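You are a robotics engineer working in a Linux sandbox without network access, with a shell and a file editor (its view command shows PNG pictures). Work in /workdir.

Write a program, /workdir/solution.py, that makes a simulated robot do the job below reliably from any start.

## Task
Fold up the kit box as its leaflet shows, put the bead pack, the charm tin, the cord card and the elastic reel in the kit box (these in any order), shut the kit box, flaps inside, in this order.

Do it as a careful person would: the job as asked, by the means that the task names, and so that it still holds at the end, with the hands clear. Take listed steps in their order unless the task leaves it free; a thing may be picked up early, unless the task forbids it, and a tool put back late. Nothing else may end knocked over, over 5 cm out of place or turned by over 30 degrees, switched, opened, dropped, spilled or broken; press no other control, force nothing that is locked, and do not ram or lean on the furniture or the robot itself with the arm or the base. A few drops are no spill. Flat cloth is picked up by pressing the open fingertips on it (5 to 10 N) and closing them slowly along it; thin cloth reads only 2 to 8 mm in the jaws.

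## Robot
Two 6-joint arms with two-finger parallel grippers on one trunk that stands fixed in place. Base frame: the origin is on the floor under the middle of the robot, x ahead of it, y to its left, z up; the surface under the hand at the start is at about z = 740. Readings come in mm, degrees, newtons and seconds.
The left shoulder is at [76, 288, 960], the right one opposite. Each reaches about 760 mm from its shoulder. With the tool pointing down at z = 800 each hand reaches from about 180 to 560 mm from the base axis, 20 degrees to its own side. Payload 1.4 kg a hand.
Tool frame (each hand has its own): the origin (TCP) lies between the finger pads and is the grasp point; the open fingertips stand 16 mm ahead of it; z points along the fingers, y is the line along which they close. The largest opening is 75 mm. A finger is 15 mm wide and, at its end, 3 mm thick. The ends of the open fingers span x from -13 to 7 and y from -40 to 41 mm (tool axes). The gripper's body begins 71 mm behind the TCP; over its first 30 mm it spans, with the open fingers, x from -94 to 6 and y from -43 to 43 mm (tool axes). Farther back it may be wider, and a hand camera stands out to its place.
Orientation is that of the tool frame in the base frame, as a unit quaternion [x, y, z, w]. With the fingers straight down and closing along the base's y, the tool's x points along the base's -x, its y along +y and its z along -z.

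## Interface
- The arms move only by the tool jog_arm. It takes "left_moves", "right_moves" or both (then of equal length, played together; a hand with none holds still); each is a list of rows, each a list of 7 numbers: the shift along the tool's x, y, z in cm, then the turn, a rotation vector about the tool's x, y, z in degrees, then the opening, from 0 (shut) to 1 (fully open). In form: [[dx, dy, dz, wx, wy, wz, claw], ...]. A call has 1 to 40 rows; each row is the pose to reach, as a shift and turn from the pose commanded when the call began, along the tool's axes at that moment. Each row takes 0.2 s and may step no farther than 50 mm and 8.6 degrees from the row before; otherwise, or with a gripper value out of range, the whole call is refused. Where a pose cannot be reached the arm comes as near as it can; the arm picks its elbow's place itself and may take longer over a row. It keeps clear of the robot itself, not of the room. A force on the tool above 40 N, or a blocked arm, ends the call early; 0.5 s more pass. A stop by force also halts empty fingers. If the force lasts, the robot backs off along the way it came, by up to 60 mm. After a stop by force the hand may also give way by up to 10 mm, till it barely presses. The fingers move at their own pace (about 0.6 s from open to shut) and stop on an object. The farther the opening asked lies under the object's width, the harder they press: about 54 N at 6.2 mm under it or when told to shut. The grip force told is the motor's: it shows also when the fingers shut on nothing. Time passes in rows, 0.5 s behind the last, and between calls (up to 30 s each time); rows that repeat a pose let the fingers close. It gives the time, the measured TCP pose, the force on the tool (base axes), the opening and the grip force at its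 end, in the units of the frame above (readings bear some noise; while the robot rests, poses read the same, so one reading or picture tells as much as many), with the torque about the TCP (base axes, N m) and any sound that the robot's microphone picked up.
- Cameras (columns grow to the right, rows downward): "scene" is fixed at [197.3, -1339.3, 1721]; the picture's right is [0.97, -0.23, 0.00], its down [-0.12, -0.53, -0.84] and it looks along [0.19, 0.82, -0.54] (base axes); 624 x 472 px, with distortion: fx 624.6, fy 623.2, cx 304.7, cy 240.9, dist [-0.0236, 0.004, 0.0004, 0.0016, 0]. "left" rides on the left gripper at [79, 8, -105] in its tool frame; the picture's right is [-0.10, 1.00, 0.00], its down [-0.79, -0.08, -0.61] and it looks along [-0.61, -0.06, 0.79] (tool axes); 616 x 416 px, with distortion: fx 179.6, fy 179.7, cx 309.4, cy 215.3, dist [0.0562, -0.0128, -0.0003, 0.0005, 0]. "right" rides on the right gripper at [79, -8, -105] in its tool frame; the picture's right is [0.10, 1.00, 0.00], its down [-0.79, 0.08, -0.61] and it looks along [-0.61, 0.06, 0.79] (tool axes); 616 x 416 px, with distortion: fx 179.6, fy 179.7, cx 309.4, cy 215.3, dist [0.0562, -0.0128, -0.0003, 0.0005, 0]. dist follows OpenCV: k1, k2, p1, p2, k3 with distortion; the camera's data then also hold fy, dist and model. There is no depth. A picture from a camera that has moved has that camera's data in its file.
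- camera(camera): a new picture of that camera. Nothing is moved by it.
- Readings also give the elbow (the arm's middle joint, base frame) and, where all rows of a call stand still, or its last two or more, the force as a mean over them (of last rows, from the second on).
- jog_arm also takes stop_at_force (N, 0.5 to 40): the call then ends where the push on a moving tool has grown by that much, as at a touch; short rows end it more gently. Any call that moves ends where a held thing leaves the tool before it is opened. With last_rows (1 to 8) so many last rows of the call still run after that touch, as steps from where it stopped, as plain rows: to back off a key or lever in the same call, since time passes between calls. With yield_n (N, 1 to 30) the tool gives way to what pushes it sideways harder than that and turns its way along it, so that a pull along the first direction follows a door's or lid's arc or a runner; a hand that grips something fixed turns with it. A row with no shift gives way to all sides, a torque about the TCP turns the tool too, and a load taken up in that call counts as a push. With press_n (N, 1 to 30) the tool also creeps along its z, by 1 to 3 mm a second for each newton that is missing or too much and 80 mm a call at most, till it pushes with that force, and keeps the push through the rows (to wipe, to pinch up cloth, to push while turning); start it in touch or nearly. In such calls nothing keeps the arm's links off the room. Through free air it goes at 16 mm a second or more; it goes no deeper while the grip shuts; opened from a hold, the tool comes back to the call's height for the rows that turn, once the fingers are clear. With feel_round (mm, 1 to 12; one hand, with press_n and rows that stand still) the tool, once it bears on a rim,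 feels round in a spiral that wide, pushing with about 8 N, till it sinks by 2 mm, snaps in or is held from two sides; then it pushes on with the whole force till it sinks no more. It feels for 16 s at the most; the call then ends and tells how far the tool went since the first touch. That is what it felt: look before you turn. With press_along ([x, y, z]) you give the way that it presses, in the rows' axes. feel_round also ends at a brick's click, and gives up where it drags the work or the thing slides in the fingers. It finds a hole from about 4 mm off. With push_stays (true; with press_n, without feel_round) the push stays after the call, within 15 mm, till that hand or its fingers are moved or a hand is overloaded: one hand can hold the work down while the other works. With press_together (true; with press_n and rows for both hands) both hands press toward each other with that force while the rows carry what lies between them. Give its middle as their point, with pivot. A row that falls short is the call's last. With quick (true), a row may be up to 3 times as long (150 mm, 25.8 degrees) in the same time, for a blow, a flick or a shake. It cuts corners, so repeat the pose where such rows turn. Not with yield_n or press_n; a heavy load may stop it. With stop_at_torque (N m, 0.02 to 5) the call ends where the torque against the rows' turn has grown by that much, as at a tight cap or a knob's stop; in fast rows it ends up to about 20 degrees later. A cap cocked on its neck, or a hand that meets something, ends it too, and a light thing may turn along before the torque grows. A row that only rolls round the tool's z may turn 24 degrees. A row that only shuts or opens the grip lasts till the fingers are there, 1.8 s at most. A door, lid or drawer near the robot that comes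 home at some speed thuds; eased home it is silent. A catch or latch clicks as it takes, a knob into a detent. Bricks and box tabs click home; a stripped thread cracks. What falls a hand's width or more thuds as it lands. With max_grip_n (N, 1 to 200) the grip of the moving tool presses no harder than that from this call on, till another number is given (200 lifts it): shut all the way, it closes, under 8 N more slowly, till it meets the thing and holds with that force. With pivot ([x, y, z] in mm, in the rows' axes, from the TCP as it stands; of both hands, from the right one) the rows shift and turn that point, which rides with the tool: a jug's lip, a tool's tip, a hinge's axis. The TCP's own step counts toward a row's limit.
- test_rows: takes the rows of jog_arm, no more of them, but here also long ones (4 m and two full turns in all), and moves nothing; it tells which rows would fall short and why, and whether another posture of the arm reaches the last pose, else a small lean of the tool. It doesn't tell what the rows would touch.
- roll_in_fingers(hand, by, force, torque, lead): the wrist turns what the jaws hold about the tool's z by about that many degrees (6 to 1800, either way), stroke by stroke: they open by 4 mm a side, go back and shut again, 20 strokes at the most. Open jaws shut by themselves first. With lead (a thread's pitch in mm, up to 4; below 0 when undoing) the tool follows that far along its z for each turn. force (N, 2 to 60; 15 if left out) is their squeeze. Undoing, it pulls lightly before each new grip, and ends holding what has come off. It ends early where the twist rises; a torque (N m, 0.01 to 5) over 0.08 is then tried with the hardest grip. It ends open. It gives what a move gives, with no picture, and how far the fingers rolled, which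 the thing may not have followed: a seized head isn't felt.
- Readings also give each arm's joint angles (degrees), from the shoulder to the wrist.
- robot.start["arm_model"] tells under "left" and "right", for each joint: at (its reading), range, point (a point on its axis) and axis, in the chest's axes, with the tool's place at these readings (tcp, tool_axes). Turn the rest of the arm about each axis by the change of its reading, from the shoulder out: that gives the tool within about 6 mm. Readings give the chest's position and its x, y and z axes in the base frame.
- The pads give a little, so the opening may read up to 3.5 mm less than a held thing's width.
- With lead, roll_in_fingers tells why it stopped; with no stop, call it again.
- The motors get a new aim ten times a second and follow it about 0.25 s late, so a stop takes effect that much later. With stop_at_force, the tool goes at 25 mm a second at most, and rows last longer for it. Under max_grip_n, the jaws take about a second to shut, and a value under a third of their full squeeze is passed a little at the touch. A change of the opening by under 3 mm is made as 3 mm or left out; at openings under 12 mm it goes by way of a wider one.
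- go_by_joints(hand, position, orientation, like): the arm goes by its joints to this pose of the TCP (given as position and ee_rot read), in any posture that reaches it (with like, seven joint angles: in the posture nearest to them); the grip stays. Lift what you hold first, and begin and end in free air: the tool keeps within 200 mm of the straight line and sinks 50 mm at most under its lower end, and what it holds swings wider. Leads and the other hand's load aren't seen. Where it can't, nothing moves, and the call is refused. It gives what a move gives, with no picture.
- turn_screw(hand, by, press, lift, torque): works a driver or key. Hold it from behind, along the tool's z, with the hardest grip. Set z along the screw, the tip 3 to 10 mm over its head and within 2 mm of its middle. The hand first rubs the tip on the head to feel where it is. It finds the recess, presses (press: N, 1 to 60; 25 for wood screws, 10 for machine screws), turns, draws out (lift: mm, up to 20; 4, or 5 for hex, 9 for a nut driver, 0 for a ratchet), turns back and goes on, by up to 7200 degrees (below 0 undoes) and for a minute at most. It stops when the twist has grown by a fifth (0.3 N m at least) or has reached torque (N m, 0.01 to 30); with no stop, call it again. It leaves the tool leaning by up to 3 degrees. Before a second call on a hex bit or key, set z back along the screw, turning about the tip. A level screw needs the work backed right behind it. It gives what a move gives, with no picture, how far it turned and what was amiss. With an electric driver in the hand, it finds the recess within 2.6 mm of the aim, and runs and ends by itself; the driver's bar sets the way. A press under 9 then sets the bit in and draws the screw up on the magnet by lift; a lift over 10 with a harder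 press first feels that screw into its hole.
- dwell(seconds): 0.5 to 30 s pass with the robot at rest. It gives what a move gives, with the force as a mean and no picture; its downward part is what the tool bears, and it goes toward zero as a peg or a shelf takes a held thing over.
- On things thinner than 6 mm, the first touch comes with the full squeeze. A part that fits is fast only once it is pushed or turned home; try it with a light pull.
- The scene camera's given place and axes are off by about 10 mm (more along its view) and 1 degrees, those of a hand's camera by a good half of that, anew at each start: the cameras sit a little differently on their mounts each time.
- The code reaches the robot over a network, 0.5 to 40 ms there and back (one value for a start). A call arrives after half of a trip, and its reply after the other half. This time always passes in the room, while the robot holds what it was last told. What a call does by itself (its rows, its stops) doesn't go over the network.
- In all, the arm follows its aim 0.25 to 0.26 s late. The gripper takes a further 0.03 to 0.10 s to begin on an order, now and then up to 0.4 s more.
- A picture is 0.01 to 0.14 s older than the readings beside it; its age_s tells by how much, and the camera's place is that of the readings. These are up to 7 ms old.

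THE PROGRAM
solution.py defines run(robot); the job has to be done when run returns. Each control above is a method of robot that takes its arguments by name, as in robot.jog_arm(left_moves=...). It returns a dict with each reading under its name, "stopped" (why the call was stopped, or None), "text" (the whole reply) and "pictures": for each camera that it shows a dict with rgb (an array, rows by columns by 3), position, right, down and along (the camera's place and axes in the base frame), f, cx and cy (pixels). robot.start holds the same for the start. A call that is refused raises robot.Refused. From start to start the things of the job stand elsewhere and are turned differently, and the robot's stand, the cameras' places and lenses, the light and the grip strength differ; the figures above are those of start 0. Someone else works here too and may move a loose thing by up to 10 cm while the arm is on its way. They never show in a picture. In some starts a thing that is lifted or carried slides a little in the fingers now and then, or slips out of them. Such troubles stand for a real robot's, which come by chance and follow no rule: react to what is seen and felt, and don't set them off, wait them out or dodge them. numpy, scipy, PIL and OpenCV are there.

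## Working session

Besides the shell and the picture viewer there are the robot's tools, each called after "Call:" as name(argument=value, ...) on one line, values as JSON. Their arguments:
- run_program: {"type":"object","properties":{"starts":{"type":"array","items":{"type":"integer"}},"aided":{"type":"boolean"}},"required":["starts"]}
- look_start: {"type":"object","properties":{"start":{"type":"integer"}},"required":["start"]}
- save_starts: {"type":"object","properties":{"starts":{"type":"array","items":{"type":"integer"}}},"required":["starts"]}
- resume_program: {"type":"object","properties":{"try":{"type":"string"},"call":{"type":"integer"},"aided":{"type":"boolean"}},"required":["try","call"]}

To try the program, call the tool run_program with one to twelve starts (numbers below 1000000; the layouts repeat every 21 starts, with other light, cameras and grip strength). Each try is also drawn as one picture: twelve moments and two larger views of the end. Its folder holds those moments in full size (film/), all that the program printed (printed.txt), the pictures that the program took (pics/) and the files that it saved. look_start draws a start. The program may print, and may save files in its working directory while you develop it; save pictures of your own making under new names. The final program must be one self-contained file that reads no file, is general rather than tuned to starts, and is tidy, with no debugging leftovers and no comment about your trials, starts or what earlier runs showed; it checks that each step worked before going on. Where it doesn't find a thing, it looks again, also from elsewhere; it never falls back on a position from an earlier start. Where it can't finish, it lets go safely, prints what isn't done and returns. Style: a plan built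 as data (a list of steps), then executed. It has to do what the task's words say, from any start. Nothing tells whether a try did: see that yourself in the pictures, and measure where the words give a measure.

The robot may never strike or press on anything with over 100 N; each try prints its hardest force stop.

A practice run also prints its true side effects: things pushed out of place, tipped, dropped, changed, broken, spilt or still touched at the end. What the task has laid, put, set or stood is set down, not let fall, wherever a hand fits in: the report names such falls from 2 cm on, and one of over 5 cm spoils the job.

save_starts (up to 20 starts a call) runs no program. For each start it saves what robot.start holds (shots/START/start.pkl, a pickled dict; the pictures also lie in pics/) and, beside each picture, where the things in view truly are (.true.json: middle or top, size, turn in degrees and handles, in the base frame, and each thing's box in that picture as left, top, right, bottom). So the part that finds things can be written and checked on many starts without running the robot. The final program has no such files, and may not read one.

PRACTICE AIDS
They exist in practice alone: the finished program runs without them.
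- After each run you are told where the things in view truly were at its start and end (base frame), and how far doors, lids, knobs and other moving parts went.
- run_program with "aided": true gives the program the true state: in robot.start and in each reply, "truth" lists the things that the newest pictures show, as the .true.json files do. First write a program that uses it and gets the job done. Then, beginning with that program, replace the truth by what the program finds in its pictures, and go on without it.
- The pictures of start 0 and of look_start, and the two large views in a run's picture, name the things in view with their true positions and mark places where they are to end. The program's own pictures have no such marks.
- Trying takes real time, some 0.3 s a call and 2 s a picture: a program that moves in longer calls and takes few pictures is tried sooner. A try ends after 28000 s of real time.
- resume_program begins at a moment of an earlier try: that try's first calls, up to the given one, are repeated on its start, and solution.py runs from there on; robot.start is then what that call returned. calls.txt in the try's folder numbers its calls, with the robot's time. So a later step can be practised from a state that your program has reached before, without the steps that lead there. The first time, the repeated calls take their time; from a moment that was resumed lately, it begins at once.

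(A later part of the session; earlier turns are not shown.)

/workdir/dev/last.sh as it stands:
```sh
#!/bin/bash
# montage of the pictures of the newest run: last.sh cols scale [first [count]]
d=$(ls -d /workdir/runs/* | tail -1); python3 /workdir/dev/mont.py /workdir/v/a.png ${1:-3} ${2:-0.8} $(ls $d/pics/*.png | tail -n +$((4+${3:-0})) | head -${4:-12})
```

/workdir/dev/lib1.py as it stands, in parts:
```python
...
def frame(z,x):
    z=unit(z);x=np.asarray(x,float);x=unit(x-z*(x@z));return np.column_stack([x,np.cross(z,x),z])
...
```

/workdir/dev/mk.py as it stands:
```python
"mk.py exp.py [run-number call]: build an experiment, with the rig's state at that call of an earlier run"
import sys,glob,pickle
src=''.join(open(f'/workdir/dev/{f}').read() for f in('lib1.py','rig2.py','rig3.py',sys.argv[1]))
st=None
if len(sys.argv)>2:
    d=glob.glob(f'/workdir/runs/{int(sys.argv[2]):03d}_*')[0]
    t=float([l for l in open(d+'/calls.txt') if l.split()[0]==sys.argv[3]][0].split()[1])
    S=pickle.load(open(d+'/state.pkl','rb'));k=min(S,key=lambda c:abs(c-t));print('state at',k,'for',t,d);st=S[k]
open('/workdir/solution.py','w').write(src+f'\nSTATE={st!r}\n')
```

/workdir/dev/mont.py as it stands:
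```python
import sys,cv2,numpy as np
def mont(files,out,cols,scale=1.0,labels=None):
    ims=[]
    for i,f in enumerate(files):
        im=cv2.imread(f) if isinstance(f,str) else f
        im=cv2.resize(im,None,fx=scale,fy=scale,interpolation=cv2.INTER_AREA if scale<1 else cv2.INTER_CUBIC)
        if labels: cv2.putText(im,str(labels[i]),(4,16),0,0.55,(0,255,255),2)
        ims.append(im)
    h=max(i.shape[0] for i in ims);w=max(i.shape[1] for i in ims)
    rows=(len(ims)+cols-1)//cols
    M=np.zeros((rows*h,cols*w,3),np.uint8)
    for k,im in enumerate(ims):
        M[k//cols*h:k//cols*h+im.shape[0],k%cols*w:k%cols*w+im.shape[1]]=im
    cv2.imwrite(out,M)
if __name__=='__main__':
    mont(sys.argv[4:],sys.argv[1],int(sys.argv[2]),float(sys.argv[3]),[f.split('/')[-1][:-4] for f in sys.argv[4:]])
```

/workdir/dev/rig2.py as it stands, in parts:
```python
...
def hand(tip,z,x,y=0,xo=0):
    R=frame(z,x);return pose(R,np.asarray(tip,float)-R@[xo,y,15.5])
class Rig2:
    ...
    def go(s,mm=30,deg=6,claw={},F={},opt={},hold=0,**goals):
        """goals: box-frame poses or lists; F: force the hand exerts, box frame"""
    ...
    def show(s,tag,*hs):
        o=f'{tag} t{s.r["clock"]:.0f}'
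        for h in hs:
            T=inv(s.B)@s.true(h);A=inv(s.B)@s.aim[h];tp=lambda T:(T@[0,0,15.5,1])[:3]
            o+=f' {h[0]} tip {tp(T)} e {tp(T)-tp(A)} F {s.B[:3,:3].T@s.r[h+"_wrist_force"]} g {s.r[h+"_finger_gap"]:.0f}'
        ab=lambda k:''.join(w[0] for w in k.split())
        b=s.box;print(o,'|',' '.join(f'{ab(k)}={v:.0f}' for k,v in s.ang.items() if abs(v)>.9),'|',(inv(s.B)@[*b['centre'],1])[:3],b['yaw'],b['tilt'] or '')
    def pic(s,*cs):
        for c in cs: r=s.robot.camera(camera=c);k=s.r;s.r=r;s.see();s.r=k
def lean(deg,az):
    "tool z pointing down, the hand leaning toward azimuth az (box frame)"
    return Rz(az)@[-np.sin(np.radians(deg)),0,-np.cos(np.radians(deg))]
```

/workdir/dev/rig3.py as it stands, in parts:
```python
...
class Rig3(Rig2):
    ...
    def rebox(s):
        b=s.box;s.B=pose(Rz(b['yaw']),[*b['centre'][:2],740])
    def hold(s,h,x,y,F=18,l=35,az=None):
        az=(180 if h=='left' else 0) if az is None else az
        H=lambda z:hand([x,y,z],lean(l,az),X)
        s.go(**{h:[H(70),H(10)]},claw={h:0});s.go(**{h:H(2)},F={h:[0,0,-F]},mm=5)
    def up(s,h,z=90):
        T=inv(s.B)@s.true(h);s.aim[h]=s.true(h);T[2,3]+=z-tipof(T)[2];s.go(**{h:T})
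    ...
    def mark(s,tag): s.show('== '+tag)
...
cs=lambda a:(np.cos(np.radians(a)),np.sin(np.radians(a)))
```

Call:
resume_program(try="020_start19", call=55, aided=true)

```text
start 19: the program ran to its end; ended at 138 s after 40 calls; force stops 0; side effects: kit box is still touched; kit box right back ear is still touched; picture: runs/021_start19/film.png
truly, at the start (base frame, mm): kit box middle [462.0, 67.0, 741.0], turned -93.0 degrees; bead pack middle [333.0, -183.0, 754.0], turned -81.0 degrees; kit box inside top [464.0, 67.0, 743.0], turned -93.0 degrees; charm tin middle [402.0, -173.0, 754.0], turned -81.0 degrees; cord card middle [476.0, -162.0, 754.0], turned -81.0 degrees; elastic reel middle [550.0, -151.0, 754.0], turned -81.0 degrees; beige goods board middle [442.0, -167.0, 743.0], turned -81.0 degrees; kit box inner wall middle [327.0, 74.0, 741.0], turned to 0.0 degrees (shut 90.0, open 0.0); kit box wall top middle [351.0, 73.0, 741.0], turned to -0.0 degrees (shut 90.0, open 0.0); kit box front wall middle [376.0, 72.0, 741.0], turned to -0.0 degrees (shut 90.0, open 0.0); kit box right front ear middle [367.0, -46.0, 741.0], turned to -0.0 degrees (shut 90.0, open 0.0); kit box left front ear middle [381.0, 190.0, 741.0], turned to -0.0 degrees (shut 90.0, open 0.0); kit box right side middle [455.0, -51.0, 741.0], turned to 0.0 degrees (shut 90.0, open 0.0); kit box left side middle [469.0, 185.0, 741.0], turned to 0.0 degrees (shut 90.0, open 0.0); kit box right back ear middle [540.0, -56.0, 741.0], turned to 0.0 degrees (shut 90.0, open 0.0); kit box back wall middle [548.0, 62.0, 741.0], turned to -0.0 degrees (shut 90.0, open 0.0)
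truly, at the end (base frame, mm): kit box middle [441.0, 75.0, 741.0], turned -91.0 degrees; bead pack middle [333.0, -183.0, 754.0], turned -81.0 degrees; kit box inside top [443.0, 75.0, 743.0], turned -91.0 degrees; charm tin middle [402.0, -173.0, 754.0], turned -81.0 degrees; cord card middle [476.0, -162.0, 754.0], turned -81.0 degrees; elastic reel middle [550.0, -151.0, 754.0], turned -81.0 degrees; kit box right side middle [439.0, -25.0, 763.0], turned to 80.8 degrees (shut 90.0, open 0.0); kit box right back ear middle [504.0, -2.0, 766.0], turned to 81.4 degrees (shut 90.0, open 0.0); kit box left back ear middle [529.0, 171.0, 763.0], turned to 0.4 degrees (shut 90.0, open 0.0); kit box left side middle [444.0, 173.0, 763.0], turned to 85.5 degrees (shut 90.0, open 0.0); kit box back wall middle [527.0, 73.0, 741.0], turned to 0.0 degrees (shut 90.0, open 0.0); kit box front wall middle [356.0, 77.0, 742.0], turned to 0.0 degrees (shut 90.0, open 0.0); kit box right front ear middle [359.0, -5.0, 766.0], turned to 43.0 degrees (shut 90.0, open 0.0); kit box wall top middle [331.0, 78.0, 742.0], turned to -0.1 degrees (shut 90.0, open 0.0); kit box inner wall middle [306.0, 78.0, 742.0], turned to 0.6 degrees (shut 90.0, open 0.0); kit box left lid wing middle [613.0, 179.0, 742.0], turned to 0.0 degrees (shut 90.0, open 0.0)
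truly, parts that move: kit box inner wall turns from 90 (shut) to 0 (open) degrees: 0 at the start, 0 to 1.3 on the way, 0.6 at the end; kit box wall top turns from 90 (shut) to 0 (open) degrees: -0 at the start, -0.1 to 0.5 on the way, -0.1 at the end; kit box front wall turns from 90 (shut) to 0 (open) degrees: -0 at the start, -2.5 to 1.7 on the way, 0 at the end; kit box right front ear turns from 90 (shut) to 0 (open) degrees: -0 at the start, -25.5 to 85.9 on the way, 43 at the end; kit box left front ear turns from 90 (shut) to 0 (open) degrees: -0 at the start, -22.4 to 15.2 on the way, 0.6 at the end; kit box right side turns from 90 (shut) to 0 (open) degrees: 0 at the start, 0 to 146 on the way, 80.8 at the end; kit box left side turns from 90 (shut) to 0 (open) degrees: 0 at the start, 0 to 144 on the way, 85.5 at the end; kit box right back ear turns from 90 (shut) to 0 (open) degrees: 0 at the start, -25.5 to 171.9 on the way, 81.4 at the end
lbe=-9 | [0. 0. 1.] -89.0 
ear110 t94 r tip [ 88.6 -91.2  30.6] e [ 24.3 -43.8  -4.5] F [  5.7 -12.4   3.7] g 0 | rfe=27 lfe=-9 rs=94 ls=78 rbe=-9 lbe=-9 | [0. 0. 1.] -89.0 
ear150 t95 r tip [ 88.5 -58.9  29.5] e [  6.8 -32.6  -2.6] F [ 1.2 -8.2  3.7] g 0 | rfe=86 lfe=-9 rs=91 ls=78 rbe=-9 lbe=-9 | [0. 2. 1.] -88.0 
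== ear t97 | rfe=43 lfe=-9 rs=80 ls=78 rbe=-9 lbe=-9 | [0. 2. 1.] -88.0 
ear30 t101 r tip [86.5 91.6 27.9] e [ 4.9 -4.1 -4.1] F [ 6.6 -9.8  0.1] g 0 | rfe=43 lfe=-9 rs=93 ls=78 rbe=31 lbe=-9 rlw=1 | [0. 2. 1.] -88.0 
ear70 t103 r tip [78.9 86.3 29.5] e [14.6 11.7 -5.6] F [ 0.2  7.8 -1.2] g 0 | rfe=43 lfe=-9 rs=93 ls=78 rbe=50 lbe=-9 rlw=1 | [0. 2. 1.] -88.0 
ear110 t104 r tip [72.8 72.8 31.7] e [ 8.6 25.4 -3.4] F [-2.7 11.5 -3.2] g 0 | rfe=43 lfe=-9 rs=92 ls=78 rbe=88 lbe=-9 rlw=1 | [0. 2. 1.] -88.0 
ear170 t106 r tip [97.1 31.6 29.7] e [ 2.7 10.  -0.1] F [-4.3  6.6 -0.9] g 0 | rfe=43 lfe=-9 rs=63 ls=78 rbe=172 lbe=-9 rlw=1 | [0. 0. 1.] -90.0 
== ear t108 | rfe=43 lfe=-9 rs=65 ls=78 rbe=88 lbe=-9 rlw=1 | [0. 0. 1.] -90.0 
ear30 t121 l tip [-85.2 -97.4  31.4] e [-2.4 -1.8 -1.1] F [-3.2 -4.4 -0.8] g 0 | rfe=43 lfe=15 rs=80 ls=97 rbe=83 lbe=-9 rlw=1 | [ 7.  -1.1  1. ] -91.0 
ear70 t122 l tip [-84.9 -84.4  31.4] e [-19.3  -9.7  -4.8] F [-6.2 -6.   1.6] g 0 | fw=-2 rfe=43 lfe=15 rs=79 ls=102 rbe=84 lbe=-9 rlw=1 | [ 7.  -1.1  2. ] -91.0 
ear110 t123 l tip [-89.5 -63.   30.2] e [-23.9 -15.6  -6. ] F [-3.7 -7.9  0.3] g 0 | iw=1 fw=-2 rfe=43 lfe=15 rs=79 ls=105 rbe=84 lbe=-9 rlw=1 | [ 7.  -1.1  2. ] -91.0 1
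ear150 t125 l tip [-95.8 -61.6  28.5] e [-13.  -35.2  -4.1] F [ -1.7 -10.5   3.8] g 0 | iw=1 rfe=43 lfe=15 rs=80 ls=100 rbe=83 lbe=-9 rlw=1 | [ 7.  -0.1  2. ] -91.0 
== ear t127 | iw=1 rfe=43 lfe=2 rs=80 ls=85 rbe=82 lbe=-9 rlw=1 | [ 8.  -0.1  1. ] -91.0 
ear30 t131 l tip [-81.   93.9  28.5] e [-2.2 -1.7 -2.1] F [-0.7  7.9 -1.1] g 0 | iw=1 rfe=43 lfe=2 rs=81 ls=98 rbe=82 lbe=15 rlw=1 | [ 8.  -0.1  1. ] -91.0 
ear70 t132 l tip [-82.6  81.4  31.5] e [-21.3   6.8  -0.5] F [-3.8  8.5  0.5] g 0 | iw=1 rfe=43 lfe=2 rs=81 ls=99 rbe=82 lbe=15 rlw=1 | [ 8.  -0.1  2. ] -91.0 
ear110 t134 l tip [-85.7  66.2  33.7] e [-24.4  18.8   1.7] F [-3.8  8.6  0.1] g 0 | iw=1 rfe=43 lfe=2 rs=81 ls=100 rbe=81 lbe=15 rlw=1 | [ 8.  -0.1  2. ] -91.0 
ear170 t136 l tip [-98.6  27.6  29. ] e [-6.8  6.  -0.5] F [ 1.5  5.8 -1.6] g 0 | iw=1 rfe=43 lfe=2 rs=81 ls=93 rbe=82 rlw=1 | [ 8.  -0.1  1. ] -91.0 
== ear t138 | rfe=43 lfe=2 rs=81 ls=86 rbe=81 rlw=1 | [ 8.  -0.1  1. ] -91.0
```

```bash
cd /workdir; head -16 runs/021_start19/printed.txt | cut -c1-170; dev/last.sh 2 1.2 -3
```

```text
R aim83 got88 r35 f2.0 fe0.9 lfe=-9 rs=85 ls=78 lbe=-9
R aim101 got102 r33 f1.7 fe1.8 lfe=-9 rs=98 ls=78 lbe=-9
R aim115 got113 r30 f2.0 fe2.9 lfe=-9 rs=108 ls=78 lbe=-9
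R aim126 got123 r30 f2.7 fe3.7 lfe=-9 rs=118 ls=78 lbe=-9
R aim136 got134 r30 f3.5 fe3.7 lfe=-9 rs=128 ls=78 lbe=-9
R aim143 got142 r30 f4.1 fe4.5 rfe=-2 lfe=-9 rs=135 ls=78 rbe=-2 lbe=-9
R aim150 got148 r30 f16.0 fe9.8 rfe=-6 lfe=-9 rs=138 ls=78 rbe=-6 lbe=-9
R aim158 got157 r28 f16.6 fe16.9 rfe=-16 lfe=-9 rs=143 ls=78 rbe=-16 lbe=-9
R aim162 got161 r28 f17.2 fe17.9 rfe=-26 lfe=-9 rs=146 ls=78 rbe=-26 lbe=-9
== right up t85 | rfe=-9 lfe=-9 rs=80 ls=78 rbe=-9 lbe=-9 | [0. 0. 1.] -89.0 
ear30 t91 r tip [ 85.9 -97.3  30.4] e [ 4.2 -1.6 -1.6] F [ 5.6 -4.5  0. ] g 0 | rfe=21 lfe=-9 rs=94 ls=78 rbe=-9 lbe=-9 | [0. 0. 1.] -89.0 
ear70 t92 r tip [ 86.3 -92.1  30.7] e [ 22.  -17.5  -4.4] F [ 2.8 -3.8  3.8] g 0 | rfe=26 lfe=-9 rs=94 ls=78 rbe=-9 lbe=-9 | [0. 0. 1.] -89.0 
ear110 t94 r tip [ 88.6 -91.2  30.6] e [ 24.3 -43.8  -4.5] F [  5.7 -12.4   3.7] g 0 | rfe=27 lfe=-9 rs=94 ls=78 rbe=-9 lbe=-9 | [0. 0. 1.] -89.0 
ear150 t95 r tip [ 88.5 -58.9  29.5] e [  6.8 -32.6  -2.6] F [ 1.2 -8.2  3.7] g 0 | rfe=86 lfe=-9 rs=91 ls=78 rbe=-9 lbe=-9 | [0. 2. 1.] -88.0 
== ear t97 | rfe=43 lfe=-9 rs=80 ls=78 rbe=-9 lbe=-9 | [0. 2. 1.] -88.0 
ear30 t101 r tip [86.5 91.6 27.9] e [ 4.9 -4.1 -4.1] F [ 6.6 -9.8  0.1] g 0 | rfe=43 lfe=-9 rs=93 ls=78 rbe=31 lbe=-9 rlw=1 | [0. 2. 1.] -88.0 
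```

View /workdir/v/a.png

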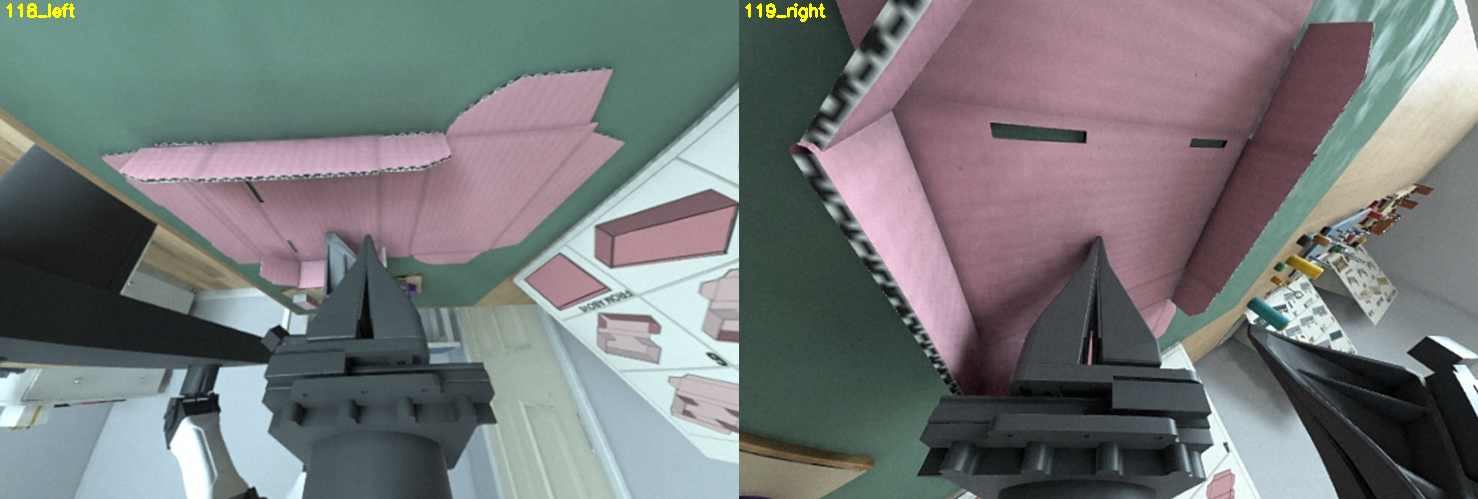

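```bash
cd /workdir
cat > dev/e18.py <<'EOF'
def run(robot):
    g=Rig3(robot)
    for h,o,s in[('right','left',1),('left','right',-1)]:
        if s<0: g.hold(o,25,-15,12,l=30);g.rebox()
        for e,top in((-1,170),(1,170)):
            R=frame(lean(30,0 if s>0 else 180),[-s*.7,-.7,0] if e<0 else X)
            c,n=cs(g.ang[h+' side']);u=np.array([0,e,0]);w=np.array([-s,0,0])
            def P(a,r=40,dz=0):
                z=np.interp(a,[25,90],[10,32]);O=np.array([s*(96.5+z*c),e*61,z+dz])
                return hand(O+r*(u*cs(a)[0]+w*cs(a)[1]),R[:,2],R[:,0])
            g.go(**{h:[P(-45,45,60),P(-45,45)]})
            for a0,a in((-20,25),(25,50),(50,80),(80,120),(120,top)):
                g.go(**{h:[P(b) for b in np.linspace(a0,a,5)[1:]]},mm=10,F={h:1.2*(w*cs(a)[0]-u*cs(a)[1])});g.show(f'ear{a}',h)
            g.go(**{h:[P(top-20),P(top-45),P(top-75),P(top-75,40,50)]},mm=15);g.mark('ear')
        if s>0: g.up(o,80)
    g.pic('left','right')
EOF
grep -n " 8[45]\.[0-9] s" runs/021_start19/calls.txt; n=$(grep " 8[45]\.[0-9] s" runs/021_start19/calls.txt | tail -1 | cut -d' ' -f1); python3 dev/mk.py e18.py 21 $n
```

```text
66:66 84.8 s jog_arm
state at 84.8 for 84.8 /workdir/runs/021_start19
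```

Call:
resume_program(try="021_start19", call=66, aided=true)

```text
start 19: the program ran to its end; ended at 136 s after 33 calls; force stops 0; side effects: kit box is still touched; picture: runs/022_start19/film.png
truly, at the start (base frame, mm): kit box middle [462.0, 67.0, 741.0], turned -93.0 degrees; bead pack middle [333.0, -183.0, 754.0], turned -81.0 degrees; kit box inside top [464.0, 67.0, 743.0], turned -93.0 degrees; charm tin middle [402.0, -173.0, 754.0], turned -81.0 degrees; cord card middle [476.0, -162.0, 754.0], turned -81.0 degrees; elastic reel middle [550.0, -151.0, 754.0], turned -81.0 degrees; beige goods board middle [442.0, -167.0, 743.0], turned -81.0 degrees; kit box inner wall middle [327.0, 74.0, 741.0], turned to 0.0 degrees (shut 90.0, open 0.0); kit box wall top middle [351.0, 73.0, 741.0], turned to -0.0 degrees (shut 90.0, open 0.0); kit box front wall middle [376.0, 72.0, 741.0], turned to -0.0 degrees (shut 90.0, open 0.0); kit box right front ear middle [367.0, -46.0, 741.0], turned to -0.0 degrees (shut 90.0, open 0.0); kit box left front ear middle [381.0, 190.0, 741.0], turned to -0.0 degrees (shut 90.0, open 0.0); kit box right side middle [455.0, -51.0, 741.0], turned to 0.0 degrees (shut 90.0, open 0.0); kit box left side middle [469.0, 185.0, 741.0], turned to 0.0 degrees (shut 90.0, open 0.0); kit box right back ear middle [540.0, -56.0, 741.0], turned to 0.0 degrees (shut 90.0, open 0.0); kit box back wall middle [548.0, 62.0, 741.0], turned to -0.0 degrees (shut 90.0, open 0.0)
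truly, at the end (base frame, mm): kit box middle [455.0, 78.0, 741.0], turned -97.0 degrees; bead pack middle [333.0, -183.0, 754.0], turned -81.0 degrees; kit box inside top [457.0, 78.0, 743.0], turned -97.0 degrees; charm tin middle [402.0, -173.0, 754.0], turned -81.0 degrees; elastic reel middle [550.0, -151.0, 754.0], turned -81.0 degrees; kit box right side middle [443.0, -27.0, 761.0], turned to 66.0 degrees (shut 90.0, open 0.0); kit box front wall middle [370.0, 88.0, 741.0], turned to -0.0 degrees (shut 90.0, open 0.0); kit box left side middle [467.0, 176.0, 763.0], turned to 85.6 degrees (shut 90.0, open 0.0); kit box right front ear middle [359.0, -7.0, 765.0], turned to 22.7 degrees (shut 90.0, open 0.0); kit box left back ear middle [551.0, 168.0, 763.0], turned to -6.1 degrees (shut 90.0, open 0.0); kit box right back ear middle [507.0, -12.0, 771.0], turned to 86.5 degrees (shut 90.0, open 0.0); kit box wall top middle [345.0, 91.0, 742.0], turned to 0.1 degrees (shut 90.0, open 0.0); kit box back wall middle [540.0, 68.0, 742.0], turned to 0.0 degrees (shut 90.0, open 0.0); kit box inner wall middle [321.0, 94.0, 742.0], turned to 0.1 degrees (shut 90.0, open 0.0); kit box left front ear middle [381.0, 174.0, 764.0], turned to 25.3 degrees (shut 90.0, open 0.0); kit box left lid wing middle [636.0, 166.0, 742.0], turned to 0.0 degrees (shut 90.0, open 0.0)
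truly, parts that move: kit box inner wall turns from 90 (shut) to 0 (open) degrees: 0 at the start, 0 to 0.1 on the way, 0.1 at the end; kit box wall top turns from 90 (shut) to 0 (open) degrees: -0 at the start, -0 to 0.1 on the way, 0.1 at the end; kit box front wall turns from 90 (shut) to 0 (open) degrees: -0 at the start, -0 to 0.6 on the way, -0 at the end; kit box right front ear turns from 90 (shut) to 0 (open) degrees: -0 at the start, -25.5 to 47.9 on the way, 22.7 at the end; kit box left front ear turns from 90 (shut) to 0 (open) degrees: -0 at the start, -8.7 to 53.4 on the way, 25.3 at the end; kit box right side turns from 90 (shut) to 0 (open) degrees: 0 at the start, 0 to 146 on the way, 66 at the end; kit box left side turns from 90 (shut) to 0 (open) degrees: 0 at the start, 0 to 94.7 on the way, 85.6 at the end; kit box right back ear turns from 90 (shut) to 0 (open) degrees: 0 at the start, -25.5 to 171.9 on the way, 86.5 at the end
e [ 4.3 10.8 11.6] F [ 5.8 -9.9  2.6] g 0 | rfe=23 lfe=-9 rs=80 ls=78 rbe=-2 lbe=-9 rlw=1 | [-1.  1.  1.] -89.0 
ear50 t102 r tip [72.1 89.3 14.7] e [ 3.1  2.5 -3.8] F [-4.  15.3 -2.8] g 0 | rfe=23 lfe=-9 rs=81 ls=78 rbe=57 lbe=-9 rlw=1 | [-1.  1.  1.] -89.0 
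ear80 t104 r tip [64.2 73.3 23.6] e [ 2.3  5.4 -5. ] F [-2.7 11.2 -1.1] g 0 | rfe=23 lfe=-9 rs=79 ls=78 rbe=96 lbe=-9 rlw=1 | [-1.  1.  1.] -89.0 
ear120 t105 r tip [69.9 47.6 30. ] e [ 2.7  6.6 -2. ] F [-2.3  9.2 -1.6] g 0 | rfe=23 lfe=-9 rs=78 ls=78 rbe=147 lbe=-9 rlw=1 | [-1.  1.  1.] -89.0 
ear170 t106 r tip [97.2 24.4 29.5] e [ 2.3  2.7 -2.5] F [-1.3  2.4 -1. ] g 0 | rfe=23 lfe=-9 rs=64 ls=78 rbe=172 lbe=-9 rlw=1 | [-1.  1.  1.] -89.0 
== ear t109 | rfe=23 lfe=-9 rs=65 ls=78 rbe=88 lbe=-9 rlw=1 | [-1.  1.  1.] -89.0 
ear25 t117 l tip [-79.4 -96.5  13.8] e [2.2 0.8 3.8] F [-1.2 -5.   1.4] g 0 | rfe=23 lfe=35 rs=66 ls=81 rbe=87 lbe=-9 rlw=1 | [-0.  0.  1.] -89.0 
ear50 t118 l tip [-71.2 -93.4  19.1] e [-1.5 -6.7  0.7] F [-0.9 -3.6 -1.8] g 0 | rfe=23 lfe=46 rs=66 ls=87 rbe=87 lbe=-9 rlw=1 | [-0.  0.  1.] -89.0 
ear80 t120 l tip [-69.3 -88.7  23.1] e [ -6.3 -20.7  -5.6] F [-4.2 -9.4 -0.5] g 0 | rfe=23 lfe=48 rs=66 ls=93 rbe=86 lbe=-9 rlw=1 | [0. 2. 1.] -90.0 
ear120 t121 l tip [-77.2 -63.9  25.8] e [ -8.7 -22.9  -6.2] F [-2.  -9.5  1.9] g 0 | rfe=23 lfe=53 rs=66 ls=92 rbe=86 lbe=-9 rlw=1 | [ 5.2 11.9  1. ] -95.0 
ear170 t122 l tip [-103.1  -35.    28.2] e [ -6.9 -13.4  -3.8] F [ 0.6 -5.1  0.5] g 0 | rfe=23 lfe=32 rs=66 ls=90 rbe=86 lbe=-9 rlw=1 | [ 6.3 14.9  1. ] -97.0 
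== ear t124 | rfe=23 lfe=26 rs=66 ls=86 rbe=86 lbe=-9 rlw=1 | [ 6.2 13.9  1. ] -96.0 
ear25 t128 l tip [-83.2  97.   10.1] e [-2.8 -0.2  0.1] F [-3.   9.7 -1.2] g 0 | rfe=23 lfe=26 rs=66 ls=88 rbe=86 lbe=-6 rlw=1 | [ 6.2 13.9  1. ] -96.0 
ear50 t130 l tip [-81.4  94.2  11.2] e [-14.1   7.5  -7.2] F [-4.4 14.3 -3.1] g 0 | rfe=23 lfe=26 rs=66 ls=95 rbe=86 lbe=-6 rlw=1 | [ 6.2 13.9  1. ] -97.0 
ear80 t131 l tip [-81.9  81.4  19.4] e [-22.5  13.4  -9.2] F [-4.2  9.8 -2.5] g 0 | rfe=23 lfe=26 rs=66 ls=95 rbe=86 lbe=-6 rlw=1 | [ 6.2 13.9  1. ] -96.0 
ear120 t132 l tip [-85.8  56.1  25.1] e [-21.4  15.1  -6.9] F [-3.1  8.4 -1. ] g 0 | rfe=23 lfe=25 rs=66 ls=95 rbe=86 lbe=-6 rlw=1 | [ 6.2 12.9  1. ] -96.0 
ear170 t134 l tip [-97.6  22.5  27.6] e [-5.6  0.9 -4.4] F [ 0.6  6.6 -2.9] g 0 | rfe=23 lfe=25 rs=66 ls=86 rbe=86 lbe=-6 rlw=1 | [ 6.2 12.9  1. ] -96.0 
== ear t136 | rfe=23 lfe=25 rs=66 ls=86 rbe=86 lbe=-6 rlw=1 | [ 7.2 13.9  1. ] -97.0
```

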